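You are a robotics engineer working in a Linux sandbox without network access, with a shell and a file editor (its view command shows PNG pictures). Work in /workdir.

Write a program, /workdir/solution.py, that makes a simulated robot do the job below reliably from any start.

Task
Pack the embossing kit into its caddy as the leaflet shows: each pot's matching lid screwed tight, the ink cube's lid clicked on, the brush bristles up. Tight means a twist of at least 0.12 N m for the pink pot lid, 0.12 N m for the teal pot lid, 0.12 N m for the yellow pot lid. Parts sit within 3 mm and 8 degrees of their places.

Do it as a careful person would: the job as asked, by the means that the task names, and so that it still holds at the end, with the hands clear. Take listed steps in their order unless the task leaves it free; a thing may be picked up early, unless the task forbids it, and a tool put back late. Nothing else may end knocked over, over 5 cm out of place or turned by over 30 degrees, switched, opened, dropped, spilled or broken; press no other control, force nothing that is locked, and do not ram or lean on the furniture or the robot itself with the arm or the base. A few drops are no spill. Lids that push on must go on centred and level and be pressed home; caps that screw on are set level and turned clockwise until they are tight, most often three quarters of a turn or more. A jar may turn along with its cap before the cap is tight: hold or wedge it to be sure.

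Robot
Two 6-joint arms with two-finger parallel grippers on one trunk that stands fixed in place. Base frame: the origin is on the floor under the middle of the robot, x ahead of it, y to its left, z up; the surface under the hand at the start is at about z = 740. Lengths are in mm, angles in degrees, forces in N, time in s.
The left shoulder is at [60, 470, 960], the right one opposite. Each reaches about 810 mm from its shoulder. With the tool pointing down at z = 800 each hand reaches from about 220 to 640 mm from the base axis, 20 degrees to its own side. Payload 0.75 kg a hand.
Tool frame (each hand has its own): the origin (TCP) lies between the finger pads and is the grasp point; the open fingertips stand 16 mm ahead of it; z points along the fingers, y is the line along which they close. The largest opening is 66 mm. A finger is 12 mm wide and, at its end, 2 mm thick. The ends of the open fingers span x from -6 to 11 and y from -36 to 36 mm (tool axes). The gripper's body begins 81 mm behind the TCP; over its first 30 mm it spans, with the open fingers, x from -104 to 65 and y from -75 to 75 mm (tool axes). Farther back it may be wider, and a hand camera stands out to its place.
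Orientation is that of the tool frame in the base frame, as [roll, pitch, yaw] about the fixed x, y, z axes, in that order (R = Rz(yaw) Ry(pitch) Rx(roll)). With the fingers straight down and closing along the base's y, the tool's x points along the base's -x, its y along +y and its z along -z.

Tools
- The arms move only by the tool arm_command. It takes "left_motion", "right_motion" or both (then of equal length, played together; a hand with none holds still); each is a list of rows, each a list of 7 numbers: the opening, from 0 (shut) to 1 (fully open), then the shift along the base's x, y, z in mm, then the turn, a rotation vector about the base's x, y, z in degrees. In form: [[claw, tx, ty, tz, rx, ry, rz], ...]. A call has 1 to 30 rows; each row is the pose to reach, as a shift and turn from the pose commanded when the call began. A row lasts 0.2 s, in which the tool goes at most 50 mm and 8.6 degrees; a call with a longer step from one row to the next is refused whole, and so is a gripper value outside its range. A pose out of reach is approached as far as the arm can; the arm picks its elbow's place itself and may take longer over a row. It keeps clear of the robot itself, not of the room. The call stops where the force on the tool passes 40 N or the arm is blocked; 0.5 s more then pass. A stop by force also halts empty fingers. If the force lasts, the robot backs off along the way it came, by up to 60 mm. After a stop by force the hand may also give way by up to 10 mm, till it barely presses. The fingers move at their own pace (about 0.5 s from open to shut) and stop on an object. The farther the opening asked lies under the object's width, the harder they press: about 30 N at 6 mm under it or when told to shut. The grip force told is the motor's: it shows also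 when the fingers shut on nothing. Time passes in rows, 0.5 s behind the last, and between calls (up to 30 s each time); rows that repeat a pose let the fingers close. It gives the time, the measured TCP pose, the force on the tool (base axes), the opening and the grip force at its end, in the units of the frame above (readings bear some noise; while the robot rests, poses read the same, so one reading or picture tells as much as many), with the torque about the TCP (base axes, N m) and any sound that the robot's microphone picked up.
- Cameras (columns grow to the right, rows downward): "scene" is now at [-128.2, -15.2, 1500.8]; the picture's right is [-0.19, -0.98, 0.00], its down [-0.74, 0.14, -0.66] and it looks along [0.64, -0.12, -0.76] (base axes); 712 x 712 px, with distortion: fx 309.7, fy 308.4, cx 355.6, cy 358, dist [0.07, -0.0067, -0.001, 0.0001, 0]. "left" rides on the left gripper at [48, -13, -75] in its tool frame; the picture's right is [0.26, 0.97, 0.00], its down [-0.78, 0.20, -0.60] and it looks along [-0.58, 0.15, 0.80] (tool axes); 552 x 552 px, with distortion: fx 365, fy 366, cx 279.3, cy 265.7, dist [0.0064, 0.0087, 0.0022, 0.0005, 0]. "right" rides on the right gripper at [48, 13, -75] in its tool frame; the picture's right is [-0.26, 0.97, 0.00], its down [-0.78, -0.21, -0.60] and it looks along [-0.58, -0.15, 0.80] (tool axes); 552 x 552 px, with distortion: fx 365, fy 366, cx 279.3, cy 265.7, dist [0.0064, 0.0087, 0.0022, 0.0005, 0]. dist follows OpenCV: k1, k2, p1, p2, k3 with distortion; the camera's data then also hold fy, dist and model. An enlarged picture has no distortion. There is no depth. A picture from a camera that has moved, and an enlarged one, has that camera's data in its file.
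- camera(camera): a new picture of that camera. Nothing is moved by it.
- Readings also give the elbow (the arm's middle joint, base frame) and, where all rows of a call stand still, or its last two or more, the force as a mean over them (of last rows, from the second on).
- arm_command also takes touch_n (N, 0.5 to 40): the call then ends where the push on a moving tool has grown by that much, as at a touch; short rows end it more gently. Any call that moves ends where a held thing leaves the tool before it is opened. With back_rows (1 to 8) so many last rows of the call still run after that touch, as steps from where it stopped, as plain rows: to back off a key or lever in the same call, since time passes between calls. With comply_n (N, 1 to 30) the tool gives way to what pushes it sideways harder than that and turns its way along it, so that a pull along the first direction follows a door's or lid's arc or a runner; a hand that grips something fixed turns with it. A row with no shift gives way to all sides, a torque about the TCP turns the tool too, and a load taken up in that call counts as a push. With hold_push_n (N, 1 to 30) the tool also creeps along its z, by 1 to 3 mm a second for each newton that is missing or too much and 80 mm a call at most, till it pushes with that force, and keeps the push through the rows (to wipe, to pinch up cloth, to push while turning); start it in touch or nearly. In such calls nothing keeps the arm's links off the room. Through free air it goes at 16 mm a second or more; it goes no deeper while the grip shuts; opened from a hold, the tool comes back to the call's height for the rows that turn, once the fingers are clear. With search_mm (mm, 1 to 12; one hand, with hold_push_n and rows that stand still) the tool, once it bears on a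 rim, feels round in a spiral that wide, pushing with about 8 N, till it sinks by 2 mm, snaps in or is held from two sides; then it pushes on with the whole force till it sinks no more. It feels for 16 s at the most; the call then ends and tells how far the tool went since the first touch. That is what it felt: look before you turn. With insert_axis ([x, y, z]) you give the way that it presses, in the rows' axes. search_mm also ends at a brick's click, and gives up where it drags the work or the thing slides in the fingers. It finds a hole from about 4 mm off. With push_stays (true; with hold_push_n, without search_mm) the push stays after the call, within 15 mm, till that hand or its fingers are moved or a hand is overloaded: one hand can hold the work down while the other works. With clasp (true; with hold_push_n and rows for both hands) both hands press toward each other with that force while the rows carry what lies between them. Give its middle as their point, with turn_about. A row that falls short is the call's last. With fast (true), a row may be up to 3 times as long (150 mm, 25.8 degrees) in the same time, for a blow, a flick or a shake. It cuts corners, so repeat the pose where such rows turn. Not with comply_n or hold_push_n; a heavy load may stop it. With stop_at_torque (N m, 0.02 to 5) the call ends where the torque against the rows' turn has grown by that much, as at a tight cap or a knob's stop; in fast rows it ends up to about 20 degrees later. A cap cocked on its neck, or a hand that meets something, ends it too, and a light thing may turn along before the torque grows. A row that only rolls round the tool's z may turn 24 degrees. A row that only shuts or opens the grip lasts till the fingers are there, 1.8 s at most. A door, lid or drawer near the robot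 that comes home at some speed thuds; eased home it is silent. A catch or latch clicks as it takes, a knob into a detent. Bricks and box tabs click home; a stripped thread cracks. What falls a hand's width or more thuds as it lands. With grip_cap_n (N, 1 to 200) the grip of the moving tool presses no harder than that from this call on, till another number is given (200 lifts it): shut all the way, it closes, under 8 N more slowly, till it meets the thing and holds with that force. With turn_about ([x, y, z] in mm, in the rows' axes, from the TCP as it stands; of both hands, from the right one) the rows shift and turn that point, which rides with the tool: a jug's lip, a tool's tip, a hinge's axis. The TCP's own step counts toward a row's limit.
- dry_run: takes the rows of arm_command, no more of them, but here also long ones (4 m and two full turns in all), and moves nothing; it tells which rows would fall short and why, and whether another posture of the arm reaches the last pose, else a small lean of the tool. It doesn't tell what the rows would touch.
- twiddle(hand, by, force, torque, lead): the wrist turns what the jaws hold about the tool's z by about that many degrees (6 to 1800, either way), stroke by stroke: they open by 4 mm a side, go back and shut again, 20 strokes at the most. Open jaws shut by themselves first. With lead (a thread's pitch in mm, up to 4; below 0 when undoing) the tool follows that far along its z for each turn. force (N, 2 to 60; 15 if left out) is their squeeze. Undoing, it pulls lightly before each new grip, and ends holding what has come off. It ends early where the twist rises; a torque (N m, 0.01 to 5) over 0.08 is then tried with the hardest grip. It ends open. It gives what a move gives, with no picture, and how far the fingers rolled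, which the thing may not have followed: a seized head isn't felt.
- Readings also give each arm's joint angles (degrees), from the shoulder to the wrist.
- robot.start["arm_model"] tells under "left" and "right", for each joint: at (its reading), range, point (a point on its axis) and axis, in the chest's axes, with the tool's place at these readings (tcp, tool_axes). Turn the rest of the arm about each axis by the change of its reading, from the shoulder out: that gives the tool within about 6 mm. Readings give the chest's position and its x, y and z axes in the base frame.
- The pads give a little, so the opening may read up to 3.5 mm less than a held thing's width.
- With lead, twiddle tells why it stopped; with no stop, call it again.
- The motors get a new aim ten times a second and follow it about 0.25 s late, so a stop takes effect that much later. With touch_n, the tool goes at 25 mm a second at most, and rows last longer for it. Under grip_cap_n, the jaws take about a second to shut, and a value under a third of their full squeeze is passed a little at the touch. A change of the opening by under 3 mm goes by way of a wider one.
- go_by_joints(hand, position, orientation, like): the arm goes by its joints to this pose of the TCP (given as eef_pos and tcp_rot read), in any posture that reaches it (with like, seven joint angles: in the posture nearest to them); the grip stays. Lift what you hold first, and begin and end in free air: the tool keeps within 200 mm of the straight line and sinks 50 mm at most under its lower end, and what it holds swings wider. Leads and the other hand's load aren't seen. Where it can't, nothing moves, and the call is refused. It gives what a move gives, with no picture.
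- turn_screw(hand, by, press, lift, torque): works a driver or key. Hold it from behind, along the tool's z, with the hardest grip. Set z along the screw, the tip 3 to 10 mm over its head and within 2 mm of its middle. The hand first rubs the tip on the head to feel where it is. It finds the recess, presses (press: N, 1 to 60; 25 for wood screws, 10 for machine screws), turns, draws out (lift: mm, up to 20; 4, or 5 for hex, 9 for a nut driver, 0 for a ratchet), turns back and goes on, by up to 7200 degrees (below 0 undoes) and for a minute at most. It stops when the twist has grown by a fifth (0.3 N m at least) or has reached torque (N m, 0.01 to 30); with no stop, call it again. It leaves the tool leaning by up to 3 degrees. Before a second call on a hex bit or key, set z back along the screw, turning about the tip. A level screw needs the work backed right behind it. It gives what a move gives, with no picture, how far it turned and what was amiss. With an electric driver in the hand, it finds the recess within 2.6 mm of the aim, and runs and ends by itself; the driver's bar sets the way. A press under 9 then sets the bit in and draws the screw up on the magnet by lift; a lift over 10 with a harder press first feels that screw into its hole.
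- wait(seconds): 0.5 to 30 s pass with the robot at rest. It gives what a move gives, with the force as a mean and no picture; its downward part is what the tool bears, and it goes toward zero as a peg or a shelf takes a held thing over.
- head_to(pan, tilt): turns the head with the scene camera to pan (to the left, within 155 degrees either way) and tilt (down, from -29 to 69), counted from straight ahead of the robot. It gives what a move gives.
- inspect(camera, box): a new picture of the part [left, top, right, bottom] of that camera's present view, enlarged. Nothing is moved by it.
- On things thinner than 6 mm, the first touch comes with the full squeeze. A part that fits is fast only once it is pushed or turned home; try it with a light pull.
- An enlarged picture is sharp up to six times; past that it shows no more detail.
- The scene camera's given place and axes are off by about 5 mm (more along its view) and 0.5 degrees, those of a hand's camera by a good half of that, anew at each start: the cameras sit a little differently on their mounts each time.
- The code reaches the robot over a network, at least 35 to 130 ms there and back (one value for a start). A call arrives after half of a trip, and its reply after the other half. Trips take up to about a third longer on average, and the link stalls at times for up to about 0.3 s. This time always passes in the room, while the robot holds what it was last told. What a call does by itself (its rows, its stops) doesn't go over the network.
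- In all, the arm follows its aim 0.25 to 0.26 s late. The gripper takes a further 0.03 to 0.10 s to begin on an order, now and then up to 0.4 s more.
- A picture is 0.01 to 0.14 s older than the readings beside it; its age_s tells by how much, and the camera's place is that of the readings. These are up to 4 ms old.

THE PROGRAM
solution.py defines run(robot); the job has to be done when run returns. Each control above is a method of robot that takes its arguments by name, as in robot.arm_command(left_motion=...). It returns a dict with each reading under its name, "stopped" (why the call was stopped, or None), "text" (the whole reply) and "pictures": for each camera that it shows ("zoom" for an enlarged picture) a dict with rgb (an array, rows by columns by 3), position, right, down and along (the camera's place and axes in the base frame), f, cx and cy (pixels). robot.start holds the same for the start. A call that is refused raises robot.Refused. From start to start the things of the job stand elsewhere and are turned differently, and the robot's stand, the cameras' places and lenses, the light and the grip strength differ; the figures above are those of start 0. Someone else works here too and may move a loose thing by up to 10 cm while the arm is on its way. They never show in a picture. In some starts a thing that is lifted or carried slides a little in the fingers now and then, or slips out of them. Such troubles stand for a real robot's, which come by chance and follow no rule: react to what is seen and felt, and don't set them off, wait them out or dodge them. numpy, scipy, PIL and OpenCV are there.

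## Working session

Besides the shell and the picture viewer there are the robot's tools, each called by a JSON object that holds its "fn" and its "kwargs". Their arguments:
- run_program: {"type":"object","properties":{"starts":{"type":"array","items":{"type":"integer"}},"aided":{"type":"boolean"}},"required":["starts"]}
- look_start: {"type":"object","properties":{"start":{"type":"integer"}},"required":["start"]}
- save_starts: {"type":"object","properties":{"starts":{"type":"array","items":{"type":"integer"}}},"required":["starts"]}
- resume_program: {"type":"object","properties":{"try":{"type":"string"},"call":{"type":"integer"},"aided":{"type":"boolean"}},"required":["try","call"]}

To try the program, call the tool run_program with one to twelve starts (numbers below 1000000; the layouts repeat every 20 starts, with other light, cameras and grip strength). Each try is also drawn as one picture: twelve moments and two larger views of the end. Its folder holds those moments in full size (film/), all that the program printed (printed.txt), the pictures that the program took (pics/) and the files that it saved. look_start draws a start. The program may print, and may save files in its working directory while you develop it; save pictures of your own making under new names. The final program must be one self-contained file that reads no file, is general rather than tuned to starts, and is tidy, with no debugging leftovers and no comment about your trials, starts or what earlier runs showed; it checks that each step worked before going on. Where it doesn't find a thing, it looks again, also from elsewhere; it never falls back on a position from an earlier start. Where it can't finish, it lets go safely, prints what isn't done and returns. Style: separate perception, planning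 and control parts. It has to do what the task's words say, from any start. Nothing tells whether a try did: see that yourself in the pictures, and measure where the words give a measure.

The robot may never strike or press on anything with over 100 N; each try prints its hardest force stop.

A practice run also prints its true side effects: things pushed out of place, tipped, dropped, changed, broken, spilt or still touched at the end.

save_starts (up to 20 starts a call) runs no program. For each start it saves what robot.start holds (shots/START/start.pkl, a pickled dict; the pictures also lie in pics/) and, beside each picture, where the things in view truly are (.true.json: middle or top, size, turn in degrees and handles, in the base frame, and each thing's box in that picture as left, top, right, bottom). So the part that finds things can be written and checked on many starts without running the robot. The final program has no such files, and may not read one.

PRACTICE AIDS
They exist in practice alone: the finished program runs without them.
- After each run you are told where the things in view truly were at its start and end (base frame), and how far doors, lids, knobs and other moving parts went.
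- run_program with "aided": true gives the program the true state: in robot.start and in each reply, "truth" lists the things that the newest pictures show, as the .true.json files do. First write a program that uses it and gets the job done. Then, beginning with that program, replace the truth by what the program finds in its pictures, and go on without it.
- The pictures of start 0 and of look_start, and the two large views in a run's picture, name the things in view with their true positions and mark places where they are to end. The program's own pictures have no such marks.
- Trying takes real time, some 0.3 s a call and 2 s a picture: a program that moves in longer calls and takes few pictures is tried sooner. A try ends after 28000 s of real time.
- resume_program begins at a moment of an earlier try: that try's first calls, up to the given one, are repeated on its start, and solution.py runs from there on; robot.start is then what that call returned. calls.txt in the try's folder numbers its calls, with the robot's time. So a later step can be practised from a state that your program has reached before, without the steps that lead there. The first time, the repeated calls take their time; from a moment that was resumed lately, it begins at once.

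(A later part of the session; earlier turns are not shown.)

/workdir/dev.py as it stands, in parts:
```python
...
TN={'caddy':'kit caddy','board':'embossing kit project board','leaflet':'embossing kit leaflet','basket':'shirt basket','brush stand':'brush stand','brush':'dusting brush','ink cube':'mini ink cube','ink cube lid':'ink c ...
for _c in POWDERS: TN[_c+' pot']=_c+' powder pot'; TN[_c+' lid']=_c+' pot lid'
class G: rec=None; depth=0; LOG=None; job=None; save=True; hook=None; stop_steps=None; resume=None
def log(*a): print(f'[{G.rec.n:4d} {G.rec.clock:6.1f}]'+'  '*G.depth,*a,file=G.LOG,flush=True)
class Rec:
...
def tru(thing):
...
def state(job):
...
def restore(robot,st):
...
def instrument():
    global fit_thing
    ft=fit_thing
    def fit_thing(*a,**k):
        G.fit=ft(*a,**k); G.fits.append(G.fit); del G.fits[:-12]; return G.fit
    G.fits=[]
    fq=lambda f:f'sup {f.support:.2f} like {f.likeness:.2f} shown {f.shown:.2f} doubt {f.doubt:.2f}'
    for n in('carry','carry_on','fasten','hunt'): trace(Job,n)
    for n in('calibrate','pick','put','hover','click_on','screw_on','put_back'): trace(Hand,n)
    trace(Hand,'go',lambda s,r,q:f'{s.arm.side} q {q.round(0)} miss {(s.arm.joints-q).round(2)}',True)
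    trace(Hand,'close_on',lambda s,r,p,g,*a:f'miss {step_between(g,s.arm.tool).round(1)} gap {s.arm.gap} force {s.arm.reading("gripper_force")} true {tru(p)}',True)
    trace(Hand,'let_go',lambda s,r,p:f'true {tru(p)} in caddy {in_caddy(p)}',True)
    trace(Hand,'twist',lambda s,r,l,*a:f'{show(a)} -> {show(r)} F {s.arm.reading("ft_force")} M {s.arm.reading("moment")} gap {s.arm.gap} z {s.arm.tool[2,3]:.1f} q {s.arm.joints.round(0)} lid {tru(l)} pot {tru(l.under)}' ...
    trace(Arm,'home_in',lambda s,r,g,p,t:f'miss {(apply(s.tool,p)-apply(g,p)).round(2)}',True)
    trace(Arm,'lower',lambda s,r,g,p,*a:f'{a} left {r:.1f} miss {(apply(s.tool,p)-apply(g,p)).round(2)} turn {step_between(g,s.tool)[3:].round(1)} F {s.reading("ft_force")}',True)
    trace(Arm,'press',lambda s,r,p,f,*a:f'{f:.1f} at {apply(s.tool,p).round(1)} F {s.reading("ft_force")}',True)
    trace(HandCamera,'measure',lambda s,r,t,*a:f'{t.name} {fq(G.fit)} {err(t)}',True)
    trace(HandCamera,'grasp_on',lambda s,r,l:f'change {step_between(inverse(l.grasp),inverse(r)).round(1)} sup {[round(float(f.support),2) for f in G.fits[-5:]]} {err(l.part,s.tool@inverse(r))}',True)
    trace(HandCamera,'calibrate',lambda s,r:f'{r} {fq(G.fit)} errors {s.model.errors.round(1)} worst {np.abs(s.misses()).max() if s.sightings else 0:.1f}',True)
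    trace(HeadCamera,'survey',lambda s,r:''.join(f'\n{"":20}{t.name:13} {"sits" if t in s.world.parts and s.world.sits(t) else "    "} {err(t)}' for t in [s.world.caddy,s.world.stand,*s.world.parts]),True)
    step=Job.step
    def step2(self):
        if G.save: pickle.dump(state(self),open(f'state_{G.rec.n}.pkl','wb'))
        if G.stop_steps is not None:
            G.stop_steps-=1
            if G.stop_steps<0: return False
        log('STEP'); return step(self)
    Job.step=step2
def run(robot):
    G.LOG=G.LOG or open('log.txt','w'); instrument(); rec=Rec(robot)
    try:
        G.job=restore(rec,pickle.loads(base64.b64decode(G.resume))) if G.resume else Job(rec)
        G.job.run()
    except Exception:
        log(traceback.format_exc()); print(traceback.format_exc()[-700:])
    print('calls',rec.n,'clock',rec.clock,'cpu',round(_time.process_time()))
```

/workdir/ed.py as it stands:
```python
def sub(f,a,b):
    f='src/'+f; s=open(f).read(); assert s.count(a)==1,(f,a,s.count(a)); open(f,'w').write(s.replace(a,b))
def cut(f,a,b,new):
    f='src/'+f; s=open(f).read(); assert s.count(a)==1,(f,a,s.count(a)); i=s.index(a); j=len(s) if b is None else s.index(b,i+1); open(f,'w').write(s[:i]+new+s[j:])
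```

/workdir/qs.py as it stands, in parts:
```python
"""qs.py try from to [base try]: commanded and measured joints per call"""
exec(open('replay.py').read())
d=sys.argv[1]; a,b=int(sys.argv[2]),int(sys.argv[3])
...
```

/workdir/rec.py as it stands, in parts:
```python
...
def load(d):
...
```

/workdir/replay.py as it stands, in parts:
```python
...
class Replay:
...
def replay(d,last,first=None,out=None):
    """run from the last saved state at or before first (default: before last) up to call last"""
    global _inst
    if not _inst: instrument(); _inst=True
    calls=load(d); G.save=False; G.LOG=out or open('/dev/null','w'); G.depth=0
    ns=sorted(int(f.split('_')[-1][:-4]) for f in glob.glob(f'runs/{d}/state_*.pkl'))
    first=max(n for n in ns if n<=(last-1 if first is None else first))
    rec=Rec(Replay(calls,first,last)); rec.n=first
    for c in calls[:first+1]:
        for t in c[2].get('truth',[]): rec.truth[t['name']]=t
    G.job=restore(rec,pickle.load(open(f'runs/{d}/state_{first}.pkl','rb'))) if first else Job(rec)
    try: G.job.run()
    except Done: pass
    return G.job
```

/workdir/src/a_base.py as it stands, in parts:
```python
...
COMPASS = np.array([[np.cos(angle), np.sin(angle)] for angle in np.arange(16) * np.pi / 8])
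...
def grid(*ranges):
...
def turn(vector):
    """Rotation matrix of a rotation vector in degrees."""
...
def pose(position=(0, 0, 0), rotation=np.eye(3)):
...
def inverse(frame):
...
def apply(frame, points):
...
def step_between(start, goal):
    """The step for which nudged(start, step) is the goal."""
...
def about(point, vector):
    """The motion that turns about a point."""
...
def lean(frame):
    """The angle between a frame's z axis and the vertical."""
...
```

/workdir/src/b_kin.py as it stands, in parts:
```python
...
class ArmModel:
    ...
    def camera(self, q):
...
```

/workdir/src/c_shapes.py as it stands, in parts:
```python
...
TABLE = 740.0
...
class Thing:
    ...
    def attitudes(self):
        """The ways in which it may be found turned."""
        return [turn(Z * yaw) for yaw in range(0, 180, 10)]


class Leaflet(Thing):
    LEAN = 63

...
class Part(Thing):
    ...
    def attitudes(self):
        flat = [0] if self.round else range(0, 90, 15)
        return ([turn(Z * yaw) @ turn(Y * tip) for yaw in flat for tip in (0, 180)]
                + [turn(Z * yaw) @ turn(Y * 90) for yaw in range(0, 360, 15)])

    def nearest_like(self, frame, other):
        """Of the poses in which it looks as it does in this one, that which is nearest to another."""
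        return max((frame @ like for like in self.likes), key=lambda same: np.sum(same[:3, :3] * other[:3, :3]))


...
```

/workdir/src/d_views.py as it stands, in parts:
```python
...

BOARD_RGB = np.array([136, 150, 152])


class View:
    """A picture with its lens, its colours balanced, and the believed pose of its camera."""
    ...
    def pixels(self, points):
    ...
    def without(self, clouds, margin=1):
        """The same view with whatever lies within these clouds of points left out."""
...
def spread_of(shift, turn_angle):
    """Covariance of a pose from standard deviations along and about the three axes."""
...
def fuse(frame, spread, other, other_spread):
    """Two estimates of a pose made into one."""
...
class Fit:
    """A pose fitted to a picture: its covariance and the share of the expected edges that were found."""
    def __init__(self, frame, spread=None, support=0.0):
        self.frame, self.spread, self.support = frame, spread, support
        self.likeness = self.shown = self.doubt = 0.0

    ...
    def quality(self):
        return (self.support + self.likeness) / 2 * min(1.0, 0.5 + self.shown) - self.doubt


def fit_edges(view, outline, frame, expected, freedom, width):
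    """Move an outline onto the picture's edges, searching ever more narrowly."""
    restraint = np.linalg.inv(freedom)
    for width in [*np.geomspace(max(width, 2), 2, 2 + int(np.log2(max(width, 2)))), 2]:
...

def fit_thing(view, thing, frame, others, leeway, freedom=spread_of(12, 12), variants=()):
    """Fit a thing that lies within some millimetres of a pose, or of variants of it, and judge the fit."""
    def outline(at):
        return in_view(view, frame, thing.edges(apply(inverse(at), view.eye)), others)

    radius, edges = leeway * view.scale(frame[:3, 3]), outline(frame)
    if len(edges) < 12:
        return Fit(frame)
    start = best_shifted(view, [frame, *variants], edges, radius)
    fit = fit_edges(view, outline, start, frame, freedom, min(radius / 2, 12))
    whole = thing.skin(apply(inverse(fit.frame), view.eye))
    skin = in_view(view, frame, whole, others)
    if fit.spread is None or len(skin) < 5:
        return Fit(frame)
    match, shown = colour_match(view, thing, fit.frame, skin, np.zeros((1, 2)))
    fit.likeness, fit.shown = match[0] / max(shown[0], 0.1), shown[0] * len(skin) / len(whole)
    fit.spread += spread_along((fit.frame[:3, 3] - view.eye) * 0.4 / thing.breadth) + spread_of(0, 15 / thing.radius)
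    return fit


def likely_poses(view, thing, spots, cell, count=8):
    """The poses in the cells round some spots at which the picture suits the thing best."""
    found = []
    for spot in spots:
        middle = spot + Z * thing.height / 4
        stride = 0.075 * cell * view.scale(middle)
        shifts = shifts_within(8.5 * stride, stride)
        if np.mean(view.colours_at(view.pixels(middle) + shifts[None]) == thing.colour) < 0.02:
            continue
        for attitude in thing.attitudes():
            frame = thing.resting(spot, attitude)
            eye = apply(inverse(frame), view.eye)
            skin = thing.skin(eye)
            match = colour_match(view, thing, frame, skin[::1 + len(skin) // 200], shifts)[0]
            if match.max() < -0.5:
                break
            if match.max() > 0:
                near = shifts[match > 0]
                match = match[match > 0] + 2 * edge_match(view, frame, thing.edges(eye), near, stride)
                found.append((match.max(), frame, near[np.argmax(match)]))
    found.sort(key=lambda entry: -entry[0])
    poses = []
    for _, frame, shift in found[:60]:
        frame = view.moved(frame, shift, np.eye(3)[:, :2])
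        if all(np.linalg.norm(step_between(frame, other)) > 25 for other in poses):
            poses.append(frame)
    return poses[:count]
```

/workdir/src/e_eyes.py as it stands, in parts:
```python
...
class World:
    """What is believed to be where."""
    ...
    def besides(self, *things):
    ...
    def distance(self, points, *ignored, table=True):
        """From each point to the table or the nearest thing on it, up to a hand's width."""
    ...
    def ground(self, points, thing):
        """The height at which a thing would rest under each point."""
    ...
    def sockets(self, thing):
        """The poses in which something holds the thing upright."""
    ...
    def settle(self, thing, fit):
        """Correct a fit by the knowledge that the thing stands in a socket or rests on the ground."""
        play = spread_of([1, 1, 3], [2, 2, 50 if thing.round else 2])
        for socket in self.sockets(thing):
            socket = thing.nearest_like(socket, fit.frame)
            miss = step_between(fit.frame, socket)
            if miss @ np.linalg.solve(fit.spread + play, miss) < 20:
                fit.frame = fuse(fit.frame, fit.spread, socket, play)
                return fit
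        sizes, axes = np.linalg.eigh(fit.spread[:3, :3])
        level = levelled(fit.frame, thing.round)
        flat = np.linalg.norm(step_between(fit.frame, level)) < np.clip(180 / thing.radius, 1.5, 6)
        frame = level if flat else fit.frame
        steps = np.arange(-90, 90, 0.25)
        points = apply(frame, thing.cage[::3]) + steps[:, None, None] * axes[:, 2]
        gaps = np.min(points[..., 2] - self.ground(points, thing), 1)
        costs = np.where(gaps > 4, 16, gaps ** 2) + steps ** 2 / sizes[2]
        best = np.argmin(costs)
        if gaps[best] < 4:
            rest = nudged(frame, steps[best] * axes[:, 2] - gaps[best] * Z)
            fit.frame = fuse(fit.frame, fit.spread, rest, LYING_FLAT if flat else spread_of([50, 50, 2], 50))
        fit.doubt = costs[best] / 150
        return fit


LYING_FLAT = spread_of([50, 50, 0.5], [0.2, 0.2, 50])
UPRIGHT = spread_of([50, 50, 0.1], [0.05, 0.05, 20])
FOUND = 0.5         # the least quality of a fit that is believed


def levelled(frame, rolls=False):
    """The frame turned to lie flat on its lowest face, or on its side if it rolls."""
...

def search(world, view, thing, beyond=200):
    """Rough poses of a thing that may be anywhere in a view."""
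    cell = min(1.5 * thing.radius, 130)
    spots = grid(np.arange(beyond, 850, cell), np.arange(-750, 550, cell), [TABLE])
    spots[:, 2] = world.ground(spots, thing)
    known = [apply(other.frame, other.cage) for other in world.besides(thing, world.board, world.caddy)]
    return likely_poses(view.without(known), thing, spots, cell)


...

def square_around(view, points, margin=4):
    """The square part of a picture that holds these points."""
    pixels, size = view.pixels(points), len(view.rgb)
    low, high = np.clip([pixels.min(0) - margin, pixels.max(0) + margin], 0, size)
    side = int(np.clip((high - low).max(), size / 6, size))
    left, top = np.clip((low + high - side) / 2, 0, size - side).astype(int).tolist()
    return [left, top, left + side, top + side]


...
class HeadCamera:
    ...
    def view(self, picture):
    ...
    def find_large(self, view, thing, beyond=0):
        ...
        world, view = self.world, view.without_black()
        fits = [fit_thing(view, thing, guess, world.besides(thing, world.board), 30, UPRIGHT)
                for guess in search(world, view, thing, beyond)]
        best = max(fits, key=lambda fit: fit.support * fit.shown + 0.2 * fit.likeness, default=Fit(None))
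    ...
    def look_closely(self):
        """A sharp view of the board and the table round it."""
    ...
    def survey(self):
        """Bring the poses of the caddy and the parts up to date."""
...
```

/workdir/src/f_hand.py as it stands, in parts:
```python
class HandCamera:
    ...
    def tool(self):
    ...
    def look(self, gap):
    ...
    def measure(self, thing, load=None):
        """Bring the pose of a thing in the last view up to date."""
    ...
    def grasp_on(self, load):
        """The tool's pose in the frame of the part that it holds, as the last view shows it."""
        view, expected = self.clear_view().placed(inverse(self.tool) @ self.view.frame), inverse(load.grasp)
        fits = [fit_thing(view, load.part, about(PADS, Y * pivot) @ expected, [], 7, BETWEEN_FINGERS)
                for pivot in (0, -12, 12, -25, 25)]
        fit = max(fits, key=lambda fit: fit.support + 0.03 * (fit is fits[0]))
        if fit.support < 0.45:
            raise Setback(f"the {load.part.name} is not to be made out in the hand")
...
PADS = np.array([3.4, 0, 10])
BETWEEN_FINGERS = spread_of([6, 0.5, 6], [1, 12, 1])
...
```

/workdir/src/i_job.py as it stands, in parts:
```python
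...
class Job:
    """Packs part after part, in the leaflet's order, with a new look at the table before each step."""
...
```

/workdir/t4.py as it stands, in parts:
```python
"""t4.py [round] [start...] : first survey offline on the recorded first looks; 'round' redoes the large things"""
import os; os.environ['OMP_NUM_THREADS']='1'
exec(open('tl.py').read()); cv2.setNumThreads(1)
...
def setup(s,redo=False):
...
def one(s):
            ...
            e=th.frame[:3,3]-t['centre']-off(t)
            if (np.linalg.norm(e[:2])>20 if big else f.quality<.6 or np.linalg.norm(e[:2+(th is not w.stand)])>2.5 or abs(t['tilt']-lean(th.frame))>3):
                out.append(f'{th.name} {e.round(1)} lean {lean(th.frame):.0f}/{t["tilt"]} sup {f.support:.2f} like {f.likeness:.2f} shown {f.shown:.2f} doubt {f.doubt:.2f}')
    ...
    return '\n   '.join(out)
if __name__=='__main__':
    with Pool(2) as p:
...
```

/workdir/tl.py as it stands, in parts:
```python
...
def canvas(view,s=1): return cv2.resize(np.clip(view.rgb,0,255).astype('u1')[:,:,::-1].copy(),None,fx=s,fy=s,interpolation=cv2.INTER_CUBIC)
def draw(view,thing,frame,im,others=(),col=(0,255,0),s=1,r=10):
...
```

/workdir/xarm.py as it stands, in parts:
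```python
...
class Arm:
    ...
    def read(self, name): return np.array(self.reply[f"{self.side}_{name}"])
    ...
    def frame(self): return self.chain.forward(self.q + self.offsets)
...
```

View /workdir/v/o.png

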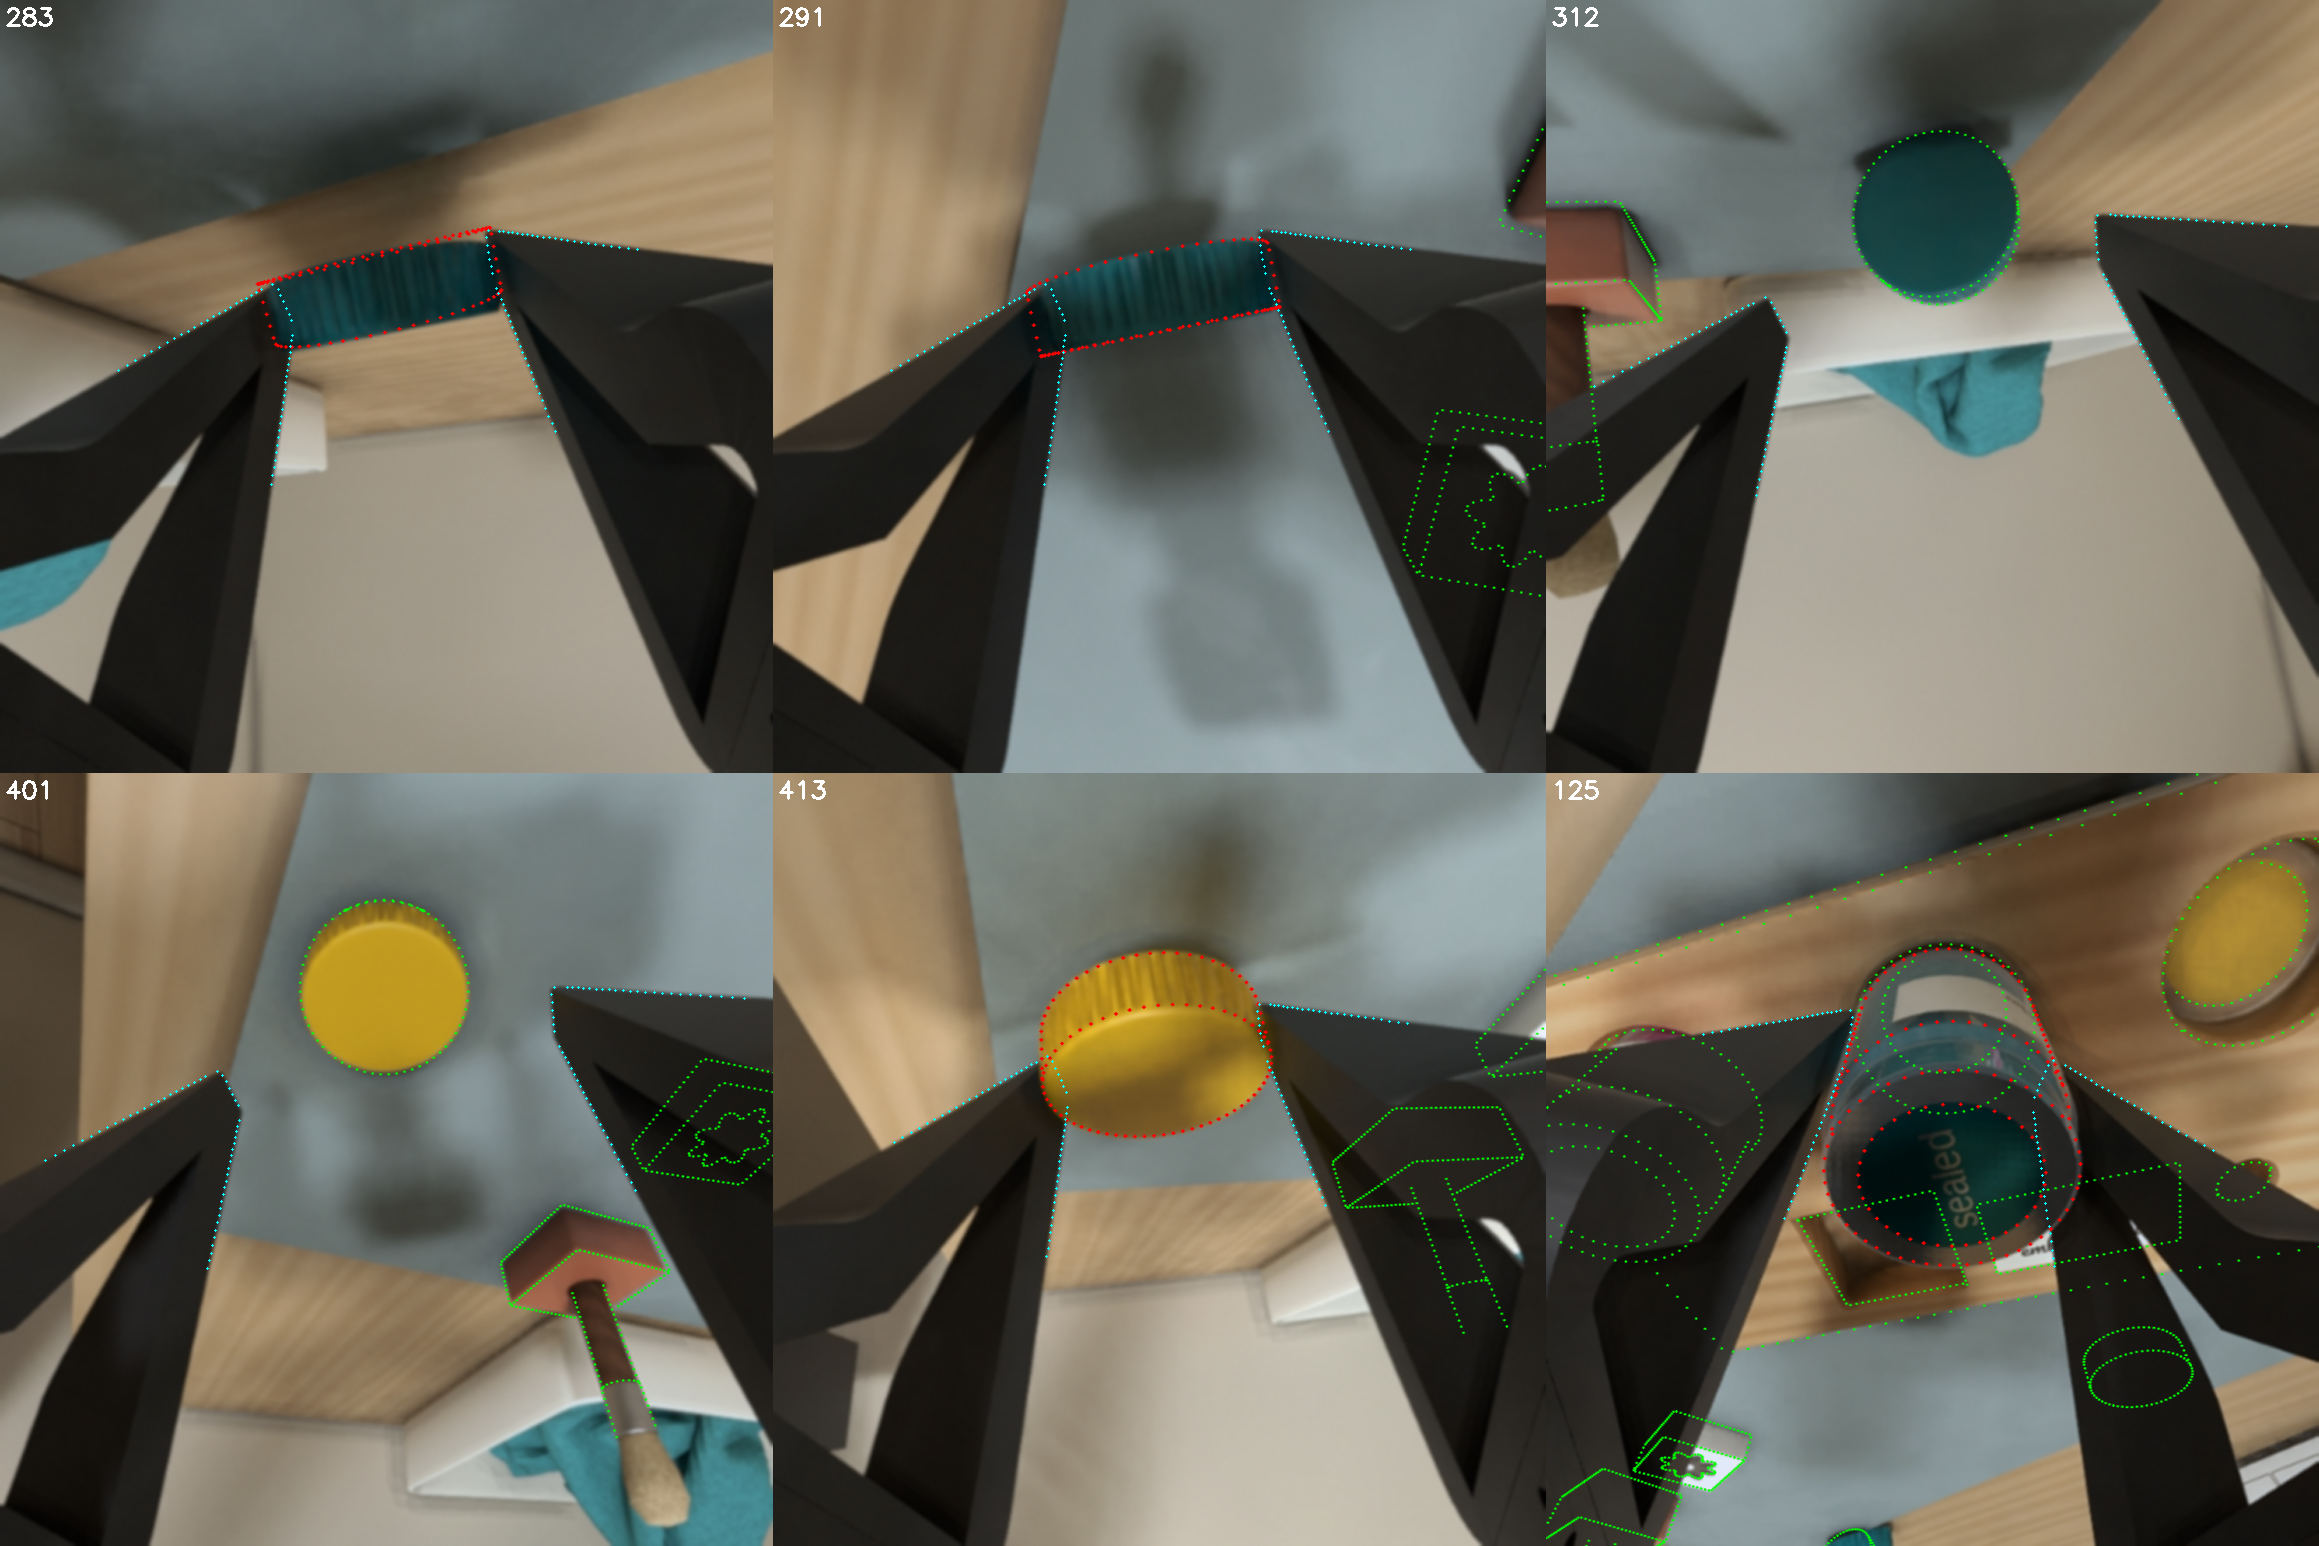

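```bash
cd /workdir && python - <<'EOF'
s=open('dev.py').read()
s=s.replace('''    step=Job.step
''','''    def keep(name):
        f=getattr(HandCamera,name)
        def g(self,*a):
            if G.FITS: pickle.dump((name,G.rec.n,self.model.side,self.gap,getattr(a[0],'name',None),state(G.job),dict(G.rec.truth)),G.FITS); G.FITS.flush()
            return f(self,*a)
        setattr(HandCamera,name,g)
    keep('measure'); keep('grasp_on')
    step=Job.step
''')
s=s.replace("class G: rec=None;","class G: FITS=None; rec=None;").replace("instrument(); rec=Rec(robot)","G.FITS=open('fits.pkl','wb'); instrument(); rec=Rec(robot)")
open('dev.py','w').write(s)
EOF
cat > /tmp/a.py <<'EOF'
exec(open('replay.py').read())
d='019_start13'; G.FITS=open(f'runs/{d}/fits.pkl','wb')
ns=sorted(int(f.split('_')[-1][:-4]) for f in glob.glob(f'runs/{d}/state_*.pkl'))
for a,b in zip(ns[2:],ns[3:]):
    replay(d,b,a); print(a,end=' ',flush=True)
EOF
time OMP_NUM_THREADS=1 python /tmp/a.py
cat > t5.py <<'EOF'
"""t5.py [-a] try[:call]... : redo the recorded hand-camera fits with the present code; prints the poor ones (-a: all), draws them -> v/o.png"""
import os; os.environ['OMP_NUM_THREADS']='1'
exec(open('replay.py').read()); cv2.setNumThreads(1)
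from multiprocessing import Pool
instrument(); G.LOG=open('/dev/null','w'); G.save=False
def cases(d):
    f=open(f'runs/{d}/fits.pkl','rb')
    while True:
        try: yield pickle.load(f)
        except EOFError: return
C={}
def prepare(d,case):
    kind,n,side,gap,name,st,truth=case
    if d not in C: C.clear(); C[d]=load(d)
    while C[d][n][0]!='camera': n-=1
    rec=Rec(Replay(C[d],n-1,n)); rec.n=n-1; rec.truth=truth; job=G.job=restore(rec,st); h=job.hands[side=='right']; h.camera.look(gap)
    return job,h,(h.load.part if kind=='grasp_on' else next(t for t in job.world.things if t.name==name))
def one(a):
    d,case=a; kind,n=case[:2]; job,h,th=prepare(d,case); cam=h.camera; t=tru(th); t0=time.time(); msg=''
    try:
        if kind=='measure': before=th.frame; cam.measure(th,h.load); frame=th.frame
        else: before=cam.tool@inverse(h.load.grasp); frame=cam.tool@inverse(cam.grasp_on(h.load))
    except Setback as e: frame=before; msg='FAIL'
    e=frame[:3,3]-t[0]; s=1.2; im=canvas(cam.view,s); draw(cam.view,th,frame,im,s=s,r=14); cv2.putText(im,f'{d[:3]} {n}',(5,25),0,.8,(255,255,255),2)
    return d,n,kind,th.name,e,lean(frame)-t[2],f'{d} {n} {kind} {th.name} {msg} lean {lean(frame):.1f}/{t[2]} moved {np.linalg.norm(step_between(before,frame)[:3]):.1f} sup {[round(float(f.support),2) for f in G.fits[-(2 if kind=="measure" else 6):]]} {time.time()-t0:.1f}s',im
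if __name__=='__main__':
    todo=[]
    for a in sys.argv[1:]:
        if a!='-a':
            d,_,c=a.partition(':'); todo+=[(d,k) for k in cases(d) if not c or str(k[1]) in c.split(',')]
    with Pool(2) as p: res=p.map(one,todo,8)
    ims=[]; E=[]
    for d,n,kind,name,e,dl,line,im in res:
        e=e-np.median([r[4] for r in res if r[0]==d],0)*(len(res)>9); E.append([*e,dl])
        if '-a' in sys.argv or 'FAIL' in line or np.linalg.norm(e)>3 or abs(dl)>2.2: print(e.round(1),line); ims.append(im)
    print(len(res),'fits; mean abs',np.minimum(np.abs(E),5).mean(0))
    ims=ims[:12]; n=min(len(ims),2 if len(ims)<5 else 3 if len(ims)<10 else 4)
    while n and len(ims)%n: ims.append(ims[0]*0)
    if n: cv2.imwrite('v/o.png',np.vstack([np.hstack(ims[i:i+n]) for i in range(0,len(ims),n)]))
EOF
time python t5.py 019_start13
```

```text
Setback: the pink pot is not where it was
49 56 Setback: stopped in row 12 (left hand): the held thing left the tool; the commanded pose is now the measured one
86 102 135 168 202 Setback: the hand has no room at the teal lid
266 283 304 338 393 Setback: the yellow lid is askew
432 Setback: the yellow lid is askew
472 Setback: the yellow lid is askew
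513 553 606 Setback: the hand has no room at the ink cube lid
639 [-77.3   9.8  -0.1] 019_start13 56 measure pink pot FAIL lean 0.0/0 moved 0.0 sup [0.13] 0.0s
[-2.1  1.1 -2.2] 019_start13 283 grasp_on teal lid  lean 28.7/19 moved 4.2 sup [0.95, 0.44, 0.44, 0.55, 0.21, 0.3] 0.1s
[-4.3  1.5 -0.8] 019_start13 288 grasp_on teal lid  lean 28.0/19 moved 2.5 sup [0.3, 0.56, 0.44, 0.33, 0.22, 0.33] 0.1s
[ 1.5 -1.   7.4] 019_start13 291 grasp_on teal lid  lean 81.1/81 moved 3.3 sup [0.33, 0.52, 0.92, 0.36, 0.32, 0.35] 0.1s
[0.9 0.4 6.9] 019_start13 293 grasp_on teal lid  lean 90.1/90 moved 0.2 sup [0.35, 0.94, 0.94, 0.53, 0.21, 0.39] 0.1s
[ 2.6 -2.6 -1.2] 019_start13 323 grasp_on teal lid  lean 86.5/89 moved 0.8 sup [0.94, 0.83, 0.83, 0.79, 0.67, 0.68] 0.1s
[ 0.1  0.7 -1.2] 019_start13 325 grasp_on teal lid  lean 0.6/3 moved 1.8 sup [0.68, 0.93, 0.95, 0.96, 0.95, 0.69] 0.1s
[ 0.3 -0.5 -1. ] 019_start13 327 grasp_on teal lid  lean 0.9/4 moved 0.0 sup [0.91, 0.96, 0.97, 0.9, 0.97, 0.65] 0.1s
[ 0.7 -0.   0. ] 019_start13 401 measure yellow lid  lean 19.1/0 moved 1.0 sup [0.81, 0.96] 0.0s
[-0.9  0.5 -0.7] 019_start13 626 grasp_on ink cube  lean 2.6/0 moved 0.4 sup [0.82, 0.8, 0.8, 0.8, 0.8, 0.79] 0.1s
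[ 0.6  1.2 -0.8] 019_start13 647 measure ink cube lid  lean 9.9/0 moved 1.0 sup [0.4, 0.8] 0.0s
62 fits; mean abs [0.8  0.54 0.82 1.03]
real	0m32.318s
user	0m31.769s
sys	0m0.656s

real	0m7.084s
user	0m13.099s
sys	0m0.248s
```

```bash
cd /workdir && cat > /tmp/e.py <<'EOF'
from ed import *
sub('d_views.py','freedom=spread_of(12, 12), variants=()):','freedom=spread_of(12, 12), variants=(), width=12):')
sub('d_views.py','fit_edges(view, outline, start, frame, freedom, min(radius / 2, 12))','fit_edges(view, outline, start, pose(frame[:3, 3], start[:3, :3]), freedom, min(radius / 2, width))')
sub('d_views.py','def likely_poses(view, thing, spots, cell, count=8):','def likely_poses(view, thing, attitudes, spots, cell, count=6):')
sub('d_views.py','for attitude in thing.attitudes():','for attitude in attitudes:')
sub('c_shapes.py','''        """The ways in which it may be found turned."""
        return [turn(Z * yaw) for yaw in range(0, 180, 10)]
''','''        """The ways in which it may be found turned."""
        return [turn(Z * yaw) for yaw in range(0, 180, 10)]

    def fallen_attitudes(self):
        return []
''')
cut('c_shapes.py','''        flat = [0] if self.round''','    def nearest_like','''        return [turn(Z * yaw) for yaw in range(0, 1 if self.round else 90, 10)]

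    def fallen_attitudes(self):
        return ([attitude @ turn(Y * 180) for attitude in self.attitudes()]
                + [turn(Z * yaw) @ turn(Y * 90) for yaw in range(0, 360, 15)])

''')
cut('e_eyes.py','def search(','def square_around','''def search(world, view, thing, attitudes, beyond=200):
    """Rough poses of a thing that may be anywhere in a view."""
    cell = min(1.5 * thing.radius, 130)
    spots = grid(np.arange(beyond, 850, cell), np.arange(-750, 550, cell), [TABLE])
    spots[:, 2] = world.ground(spots, thing)
    known = [apply(other.frame, other.cage) for other in world.besides(thing, world.board, world.caddy)]
    return likely_poses(view.without(known), thing, attitudes, spots, cell)


def best_fit(world, view, thing, guesses, leeway, rival=Fit(None)):
    """The most credible fit near any of some poses, each tried both freely tilted and lying flat."""
    others, fits = world.besides(thing, world.board), [rival]
    for guess in guesses:
        free = fit_thing(view, thing, guess, others, leeway)
        flat = fit_thing(view, thing, levelled(guess, thing.round), others, leeway, spread_of(12, [1, 1, 12]),
                         [levelled(free.frame, thing.round)], width=3)
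        fits += [world.settle(thing, fit) for fit in (flat, free) if fit.support]
    return max(fits, key=lambda fit: fit.quality + fit.credit)


def find(world, view, thing):
    """The pose of a thing, where it is expected or else anywhere in the view; None if it isn't seen."""
    fit = best_fit(world, view, thing, [thing.frame] * (thing.frame is not None) + world.sockets(thing), 6)
    fit.credit += 0.05
    for attitudes in (thing.attitudes(), thing.fallen_attitudes()):
        if fit.quality + fit.credit < FOUND + 0.42:
            fit = best_fit(world, view, thing, search(world, view, thing, attitudes), 3 + thing.radius / 6, fit)
    return fit.frame if fit.quality > FOUND else None


''')
sub('e_eyes.py','search(world, view, thing, beyond)]','search(world, view, thing, thing.attitudes(), beyond)]')
sub('d_views.py','self.likeness = self.shown = self.doubt = 0.0','''self.likeness = self.shown = 0.0        # how well the colours agree, and the share that is in view
        self.doubt = self.credit = 0.0          # how far it would float, and how usual its attitude is''')
sub('e_eyes.py','''                fit.frame = fuse(fit.frame, fit.spread, socket, play)
''','''                fit.frame, fit.credit = fuse(fit.frame, fit.spread, socket, play), 0.22
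''')
sub('e_eyes.py','''        fit.doubt = costs[best] / 150
        return fit
''','''        fit.doubt = costs[best] / 150
        fit.credit = 0.12 * self.bears(thing, fit.frame) + 0.06 * fit.frame[2, 2] + 0.04 * flat
        return fit

    def bears(self, thing, frame):
        """Whether a thing in this pose is propped up on all sides."""
        points = apply(frame, thing.cage)
        props = points[self.distance(points, thing) < 2.5] - frame[:3, 3]
        return len(props) > 0 and (props[:, :2] @ COMPASS.T).max(0).min() > -2
''')
cut('f_hand.py','        fits = [fit_thing(view, load.part, about','        if fit.support < 0.45','''        pivoted = [about(PADS, Y * angle) @ expected for angle in range(-32, 33, 4)]
        fits = [fit_thing(view, load.part, expected, [], 1, BETWEEN_FINGERS, width=2),
                fit_thing(view, load.part, expected, [], 8, BETWEEN_FINGERS, pivoted, width=4),
                *(fit_thing(view, load.part, start, [], 8, BETWEEN_FINGERS) for start in pivoted[2::3])]
        fits[0].credit, fits[1].credit = 0.04, 0.02
        fit = max(fits, key=lambda fit: fit.support + fit.credit)
''')
EOF
PYTHONPATH=. python /tmp/e.py; sed -i 's/else 6):/else 7):/' t5.py; sed -i 's/G.fits\[-5:\]/G.fits[-7:]/' dev.py; python t5.py 019_start13; sed -i "s/np.linalg.norm(e\[:2\])>20 if big/np.linalg.norm(e[:2])>30 if big/" t4.py; time python t4.py
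```

```text
[-77.3   9.8  -0. ] 019_start13 56 measure pink pot FAIL lean 0.0/0 moved 0.0 sup [0.13, 0.08] 0.1s
[-2.1  1.1 -2.2] 019_start13 283 grasp_on teal lid  lean 28.7/19 moved 4.2 sup [0.44, 0.44, 0.21, 0.44, 0.44, 0.55, 0.3] 0.1s
[-4.3  1.5 -0.7] 019_start13 288 grasp_on teal lid  lean 28.0/19 moved 2.5 sup [0.56, 0.56, 0.22, 0.44, 0.56, 0.31, 0.33] 0.1s
[ 1.5 -1.   7.4] 019_start13 291 grasp_on teal lid  lean 81.1/81 moved 3.3 sup [0.51, 0.51, 0.32, 0.92, 0.52, 0.47, 0.35] 0.1s
[0.9 0.4 6.9] 019_start13 293 grasp_on teal lid  lean 90.1/90 moved 0.2 sup [0.94, 0.94, 0.21, 0.94, 0.94, 0.52, 0.39] 0.1s
[ 2.6 -2.6 -1.2] 019_start13 323 grasp_on teal lid  lean 86.6/89 moved 0.8 sup [0.81, 0.81, 0.83, 0.83, 0.83, 0.79, 0.64] 0.1s
[ 0.2  0.7 -1.1] 019_start13 325 grasp_on teal lid  lean 0.5/3 moved 2.0 sup [0.96, 0.96, 0.95, 0.95, 0.93, 0.96, 0.69] 0.1s
[ 0.3 -0.5 -0.9] 019_start13 327 grasp_on teal lid  lean 1.0/4 moved 0.0 sup [0.96, 0.96, 0.97, 0.97, 0.96, 0.9, 0.65] 0.1s
[-0.8  0.5 -0.6] 019_start13 626 grasp_on ink cube  lean 2.6/0 moved 0.4 sup [0.8, 0.8, 0.8, 0.8, 0.8, 0.8, 0.79] 0.2s
62 fits; mean abs [0.81 0.54 0.8  0.78]
== 20 survey 6s
== 21 survey 6s
   yellow pot [ 0.4 -1.3 -0. ] lean 90/90 sup 0.65 like 0.42 shown 1.00 doubt 0.01
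== 22 survey 4s
== 23 survey 3s
== 24 survey 1s
   pink pot NOT FOUND sup 0.00 like 0.00 doubt 0.00
   teal pot NOT FOUND sup 0.00 like 0.00 doubt 0.00
   yellow pot NOT FOUND sup 0.00 like 0.00 doubt 0.00
   pink lid NOT FOUND sup 0.00 like 0.00 doubt 0.00
   teal lid NOT FOUND sup 0.00 like 0.00 doubt 0.00
   yellow lid NOT FOUND sup 0.00 like 0.00 doubt 0.00
   ink cube NOT FOUND sup 0.00 like 0.00 doubt 0.00
   ink cube lid NOT FOUND sup 0.00 like 0.00 doubt 0.00
== 25 survey 1s
   pink pot NOT FOUND sup 0.00 like 0.00 doubt 0.00
   teal pot NOT FOUND sup 0.00 like 0.00 doubt 0.00
   yellow pot NOT FOUND sup 0.00 like 0.00 doubt 0.00
   pink lid NOT FOUND sup 0.00 like 0.00 doubt 0.00
   teal lid NOT FOUND sup 0.00 like 0.00 doubt 0.00
   yellow lid NOT FOUND sup 0.00 like 0.00 doubt 0.00
   ink cube NOT FOUND sup 0.00 like 0.00 doubt 0.00
   ink cube lid NOT FOUND sup 0.00 like 0.00 doubt 0.00
== 26 the caddy is not to be seen
== 27 the caddy is not to be seen
== 28 the caddy is not to be seen
== 29 the caddy is not to be seen
== 30 the caddy is not to be seen
== 31 the caddy is not to be seen
== 32 the caddy is not to be seen
== 33 the caddy is not to be seen
== 34 the caddy is not to be seen
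== 35 the caddy is not to be seen
== 36 the caddy is not to be seen
== 37 the caddy is not to be seen
== 38 the caddy is not to be seen
== 39 the caddy is not to be seen
real	0m14.891s
user	0m26.654s
sys	0m0.842s
```

```bash
cd /workdir && cat > /tmp/e.py <<'EOF'
from ed import *
sub('e_eyes.py','leeway, rival=Fit(None)):','leeway, rival=None):')
sub('e_eyes.py','world.board), [rival]','world.board), [rival or Fit(None)]')
sub('e_eyes.py','key=lambda fit: fit.quality + fit.credit)','key=lambda fit: fit.merit)')
sub('e_eyes.py','if fit.quality + fit.credit < FOUND + 0.42:','if fit.merit < 0.92:')
sub('e_eyes.py','FOUND = 0.5         # the least quality of a fit that is believed\n','')
sub('d_views.py','BOARD_RGB = np.array([136, 150, 152])\n','BOARD_RGB = np.array([136, 150, 152])\nFOUND = 0.5         # the least quality of a fit that is believed\n')
sub('d_views.py','''+ self.shown) - self.doubt
''','''+ self.shown) - self.doubt

    @property
    def merit(self):
        return self.quality + self.credit * (self.quality > FOUND)
''')
EOF
PYTHONPATH=. python /tmp/e.py; time python t4.py
```

```text
== 20 survey 5s
== 21 survey 5s
   yellow pot [ 0.4 -1.3 -0. ] lean 90/90 sup 0.65 like 0.42 shown 1.00 doubt 0.01
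== 22 survey 4s
== 23 survey 3s
== 24 survey 3s
== 25 survey 3s
== 26 survey 4s
== 27 survey 3s
== 28 survey 4s
== 29 survey 5s
== 30 survey 4s
== 31 survey 4s
== 32 survey 4s
== 33 survey 5s
   teal lid [-18.2   7.3  17.4] lean 70/19 sup 0.88 like 0.99 shown 1.00 doubt 0.03
== 34 survey 3s
== 35 survey 4s
== 36 survey 3s
== 37 survey 4s
== 38 survey 4s
== 39 survey 4s
real	0m44.378s
user	1m23.358s
sys	0m1.197s
```

```bash
cd /workdir && cat > t6.py <<'EOF'
"""t6.py start thing : all settled fits of a thing in the first survey -> v/a.png"""
import sys; s,name=sys.argv[1:3]; sys.argv=['x']
exec(open('t4.py').read().split("if __name__")[0])
w,H,T=setup(s); _s=World.settle; F=[]
def st(self,th,f):
    raw=f.frame; f=_s(self,th,f)
    if th.name==name: F.append(f); print(raw[:3,3],f.frame[:3,3],f.frame[:3,2],f'lean {lean(f.frame):.0f} sup {f.support:.2f} like {f.likeness:.2f} doubt {f.doubt:.2f} credit {f.credit:.2f} merit {f.merit:.2f}')
    return f
World.settle=st; H.survey(); print(T[TN[name]]); v=H.look_closely(); th=next(t for t in w.things if t.name==name); row=[]
for f in sorted(F,key=lambda f:-f.merit)[:5]:
    u=v.pixels(f.frame[:3,3]).astype(int); l,t=u-52
    c=View(dict(rgb=v.rgb[t:t+104,l:l+104],f=v.focal[0],cx=v.centre[0]-l,cy=v.centre[1]-t),v.frame); a=canvas(c,3); draw(c,th,f.frame,a,s=3); row.append(a)
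cv2.imwrite('v/a.png',np.hstack(row))
EOF
python t6.py 33 'teal lid'
```

```text
[ 606.25 -298.18  746.36] [ 597.95 -294.75  754.98] [-0.  0.  1.] lean 0 sup 0.45 like 0.63 doubt 0.01 credit 0.22 merit 0.75
[ 606.39 -298.89  745.93] [ 597.73 -295.22  754.99] [-0. -0.  1.] lean 0 sup 0.52 like 0.60 doubt 0.01 credit 0.22 merit 0.77
[590.75 246.22 739.63] [576.66 241.2  754.96] [0. 0. 1.] lean 0 sup 0.31 like 0.38 doubt 0.01 credit 0.22 merit 0.33
[588.24 247.87 743.44] [574.11 242.84 758.76] [0.22 0.03 0.98] lean 13 sup 0.47 like 0.46 doubt 0.01 credit 0.06 merit 0.45
[548.51 241.55 750.02] [544.08 240.05 754.99] [ 0. -0.  1.] lean 0 sup 0.28 like 0.20 doubt 0.00 credit 0.22 merit 0.24
[553.63 240.78 751.62] [546.13 238.25 760.03] [ 0.16 -0.2   0.97] lean 15 sup 0.33 like 0.37 doubt 0.00 credit 0.06 merit 0.34
[ 606.92 -298.52  745.89] [ 598.17 -294.91  754.98] [ 0. -0. -1.] lean 180 sup 0.45 like 0.66 doubt 0.01 credit 0.10 merit 0.65
[ 607.05 -298.8   745.52] [ 598.04 -294.97  754.99] [-0. -0. -1.] lean 180 sup 0.51 like 0.61 doubt 0.01 credit 0.10 merit 0.65
[ 604.45 -296.95  759.04] [ 593.58 -292.46  770.44] [ 0.96 -0.3   0.  ] lean 90 sup 0.60 like 0.57 doubt 0.01 credit 0.16 merit 0.74
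[ 599.94 -294.99  763.66] [ 593.6  -292.36  770.41] [ 0.95 -0.3   0.  ] lean 90 sup 0.57 like 0.58 doubt 0.00 credit 0.16 merit 0.73
[ 604.56 -296.98  759.13] [ 593.99 -292.61  770.21] [-0.96  0.3  -0.  ] lean 90 sup 0.60 like 0.59 doubt 0.01 credit 0.16 merit 0.74
[ 600.06 -295.02  763.74] [ 593.74 -292.4   770.47] [-0.95  0.3  -0.  ] lean 90 sup 0.57 like 0.56 doubt 0.00 credit 0.16 merit 0.72
[ 604.24 -296.87  759.22] [ 593.54 -292.45  770.46] [ 0.95 -0.3   0.  ] lean 90 sup 0.59 like 0.58 doubt 0.01 credit 0.16 merit 0.73
[ 607.59 -298.84  750.24] [ 588.25 -290.87  770.39] [ 0.9  -0.26  0.34] lean 70 sup 0.88 like 0.99 doubt 0.03 credit 0.14 merit 1.04
[ 604.23 -296.85  759.44] [ 593.73 -292.5   770.47] [-0.96  0.29 -0.  ] lean 90 sup 0.59 like 0.58 doubt 0.01 credit 0.16 merit 0.74
[ 606.03 -298.16  752.11] [ 588.45 -290.91  770.43] [-0.9   0.26 -0.34] lean 110 sup 0.87 like 0.99 doubt 0.02 credit 0.10 merit 1.00
[ 604.47 -297.55  754.33] [ 588.97 -291.16  770.44] [-1.   -0.04 -0.  ] lean 90 sup 0.43 like 0.72 doubt 0.02 credit 0.16 merit 0.72
[ 599.93 -296.08  755.62] [ 585.34 -289.97  770.44] [-0.98 -0.19 -0.  ] lean 90 sup 0.33 like 0.70 doubt 0.01 credit 0.16 merit 0.66
{'name': 'teal pot lid', 'centre': [599.0, -298.0, 753.0], 'size': [43.0, 43.0, 12.0], 'yaw': 22.0, 'tilt': 19, 'foot_top_z': [738.0, 767.0]}
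```

```bash
cd /workdir && cat > /tmp/e.py <<'EOF'
from ed import *
sub('e_eyes.py','.max(0).min() > -2','.max(0).min() > 3')
cut('c_shapes.py','        return ([attitude @ turn(Y * 180)','    def nearest_like','''        tips = [180 * Y, *(np.r_[17 * bearing, 0] for bearing in COMPASS[::2])]
        return ([turn(tip) @ attitude for tip in tips for attitude in self.attitudes()[::2]]
                + [turn(Z * yaw) @ turn(Y * 90) for yaw in range(0, 360, 15)])

''')
EOF
PYTHONPATH=. python /tmp/e.py; time python t4.py | grep -v '^==.*survey'
```

```text
   yellow pot [ 0.4 -1.3 -0. ] lean 90/90 sup 0.65 like 0.42 shown 1.00 doubt 0.01
real	0m44.402s
user	1m23.194s
sys	0m1.129s
```

```bash
cd /workdir && python - <<'EOF'
import cv2,numpy as np
g=lambda s,i:cv2.imread(f'v/r{s}.png')[:,208*i:208*i+208]
cv2.imwrite('v/a.png',np.hstack([g(20,2),g(21,2),g(29,0),g(23,2),g(23,1),g(30,1),g(21,1),g(22,1)]))
EOF
for a in '20 yellow' '21 yellow' '29 pink' '23 yellow'; do set -- $a; python t6.py $1 "$2 pot" | sed 's/.*lean/lean/' | sort -k12 -n | tail -2; done; python - <<'EOF'
import cv2,numpy as np
g=lambda s,i:cv2.imread(f'/workdir/v/r{s}.png')[:,208*i:208*i+208]
cv2.imwrite('/workdir/v/a.png',np.hstack([g(20,2),g(21,2),g(29,0),g(23,2),g(23,1),g(30,1),g(21,1),g(22,1)]))
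EOF
```

```text
lean 90 sup 0.54 like 0.68 doubt 0.00 credit 0.16 merit 0.77
{'name': 'yellow powder pot', 'centre': [448.0, 270.0, 760.0], 'size': [40.0, 40.0, 48.0], 'yaw': 178.0, 'tilt': 90, 'foot_top_z': [736.0, 784.0]}
lean 90 sup 0.65 like 0.42 doubt 0.01 credit 0.16 merit 0.69
{'name': 'yellow powder pot', 'centre': [512.0, 383.0, 760.0], 'size': [40.0, 40.0, 48.0], 'yaw': 1.0, 'tilt': 90, 'foot_top_z': [733.0, 787.0]}
lean 90 sup 0.60 like 0.62 doubt 0.00 credit 0.16 merit 0.77
{'name': 'pink powder pot', 'centre': [511.0, 384.0, 760.0], 'size': [40.0, 40.0, 48.0], 'yaw': 178.0, 'tilt': 90, 'foot_top_z': [737.0, 783.0]}
lean 0 sup 0.86 like 0.78 doubt 0.00 credit 0.22 merit 1.04
{'name': 'yellow powder pot', 'centre': [525.0, 392.0, 764.0], 'size': [40.0, 40.0, 48.0], 'yaw': 125.0, 'tilt': 0, 'foot_top_z': [740.0, 788.0]}
```

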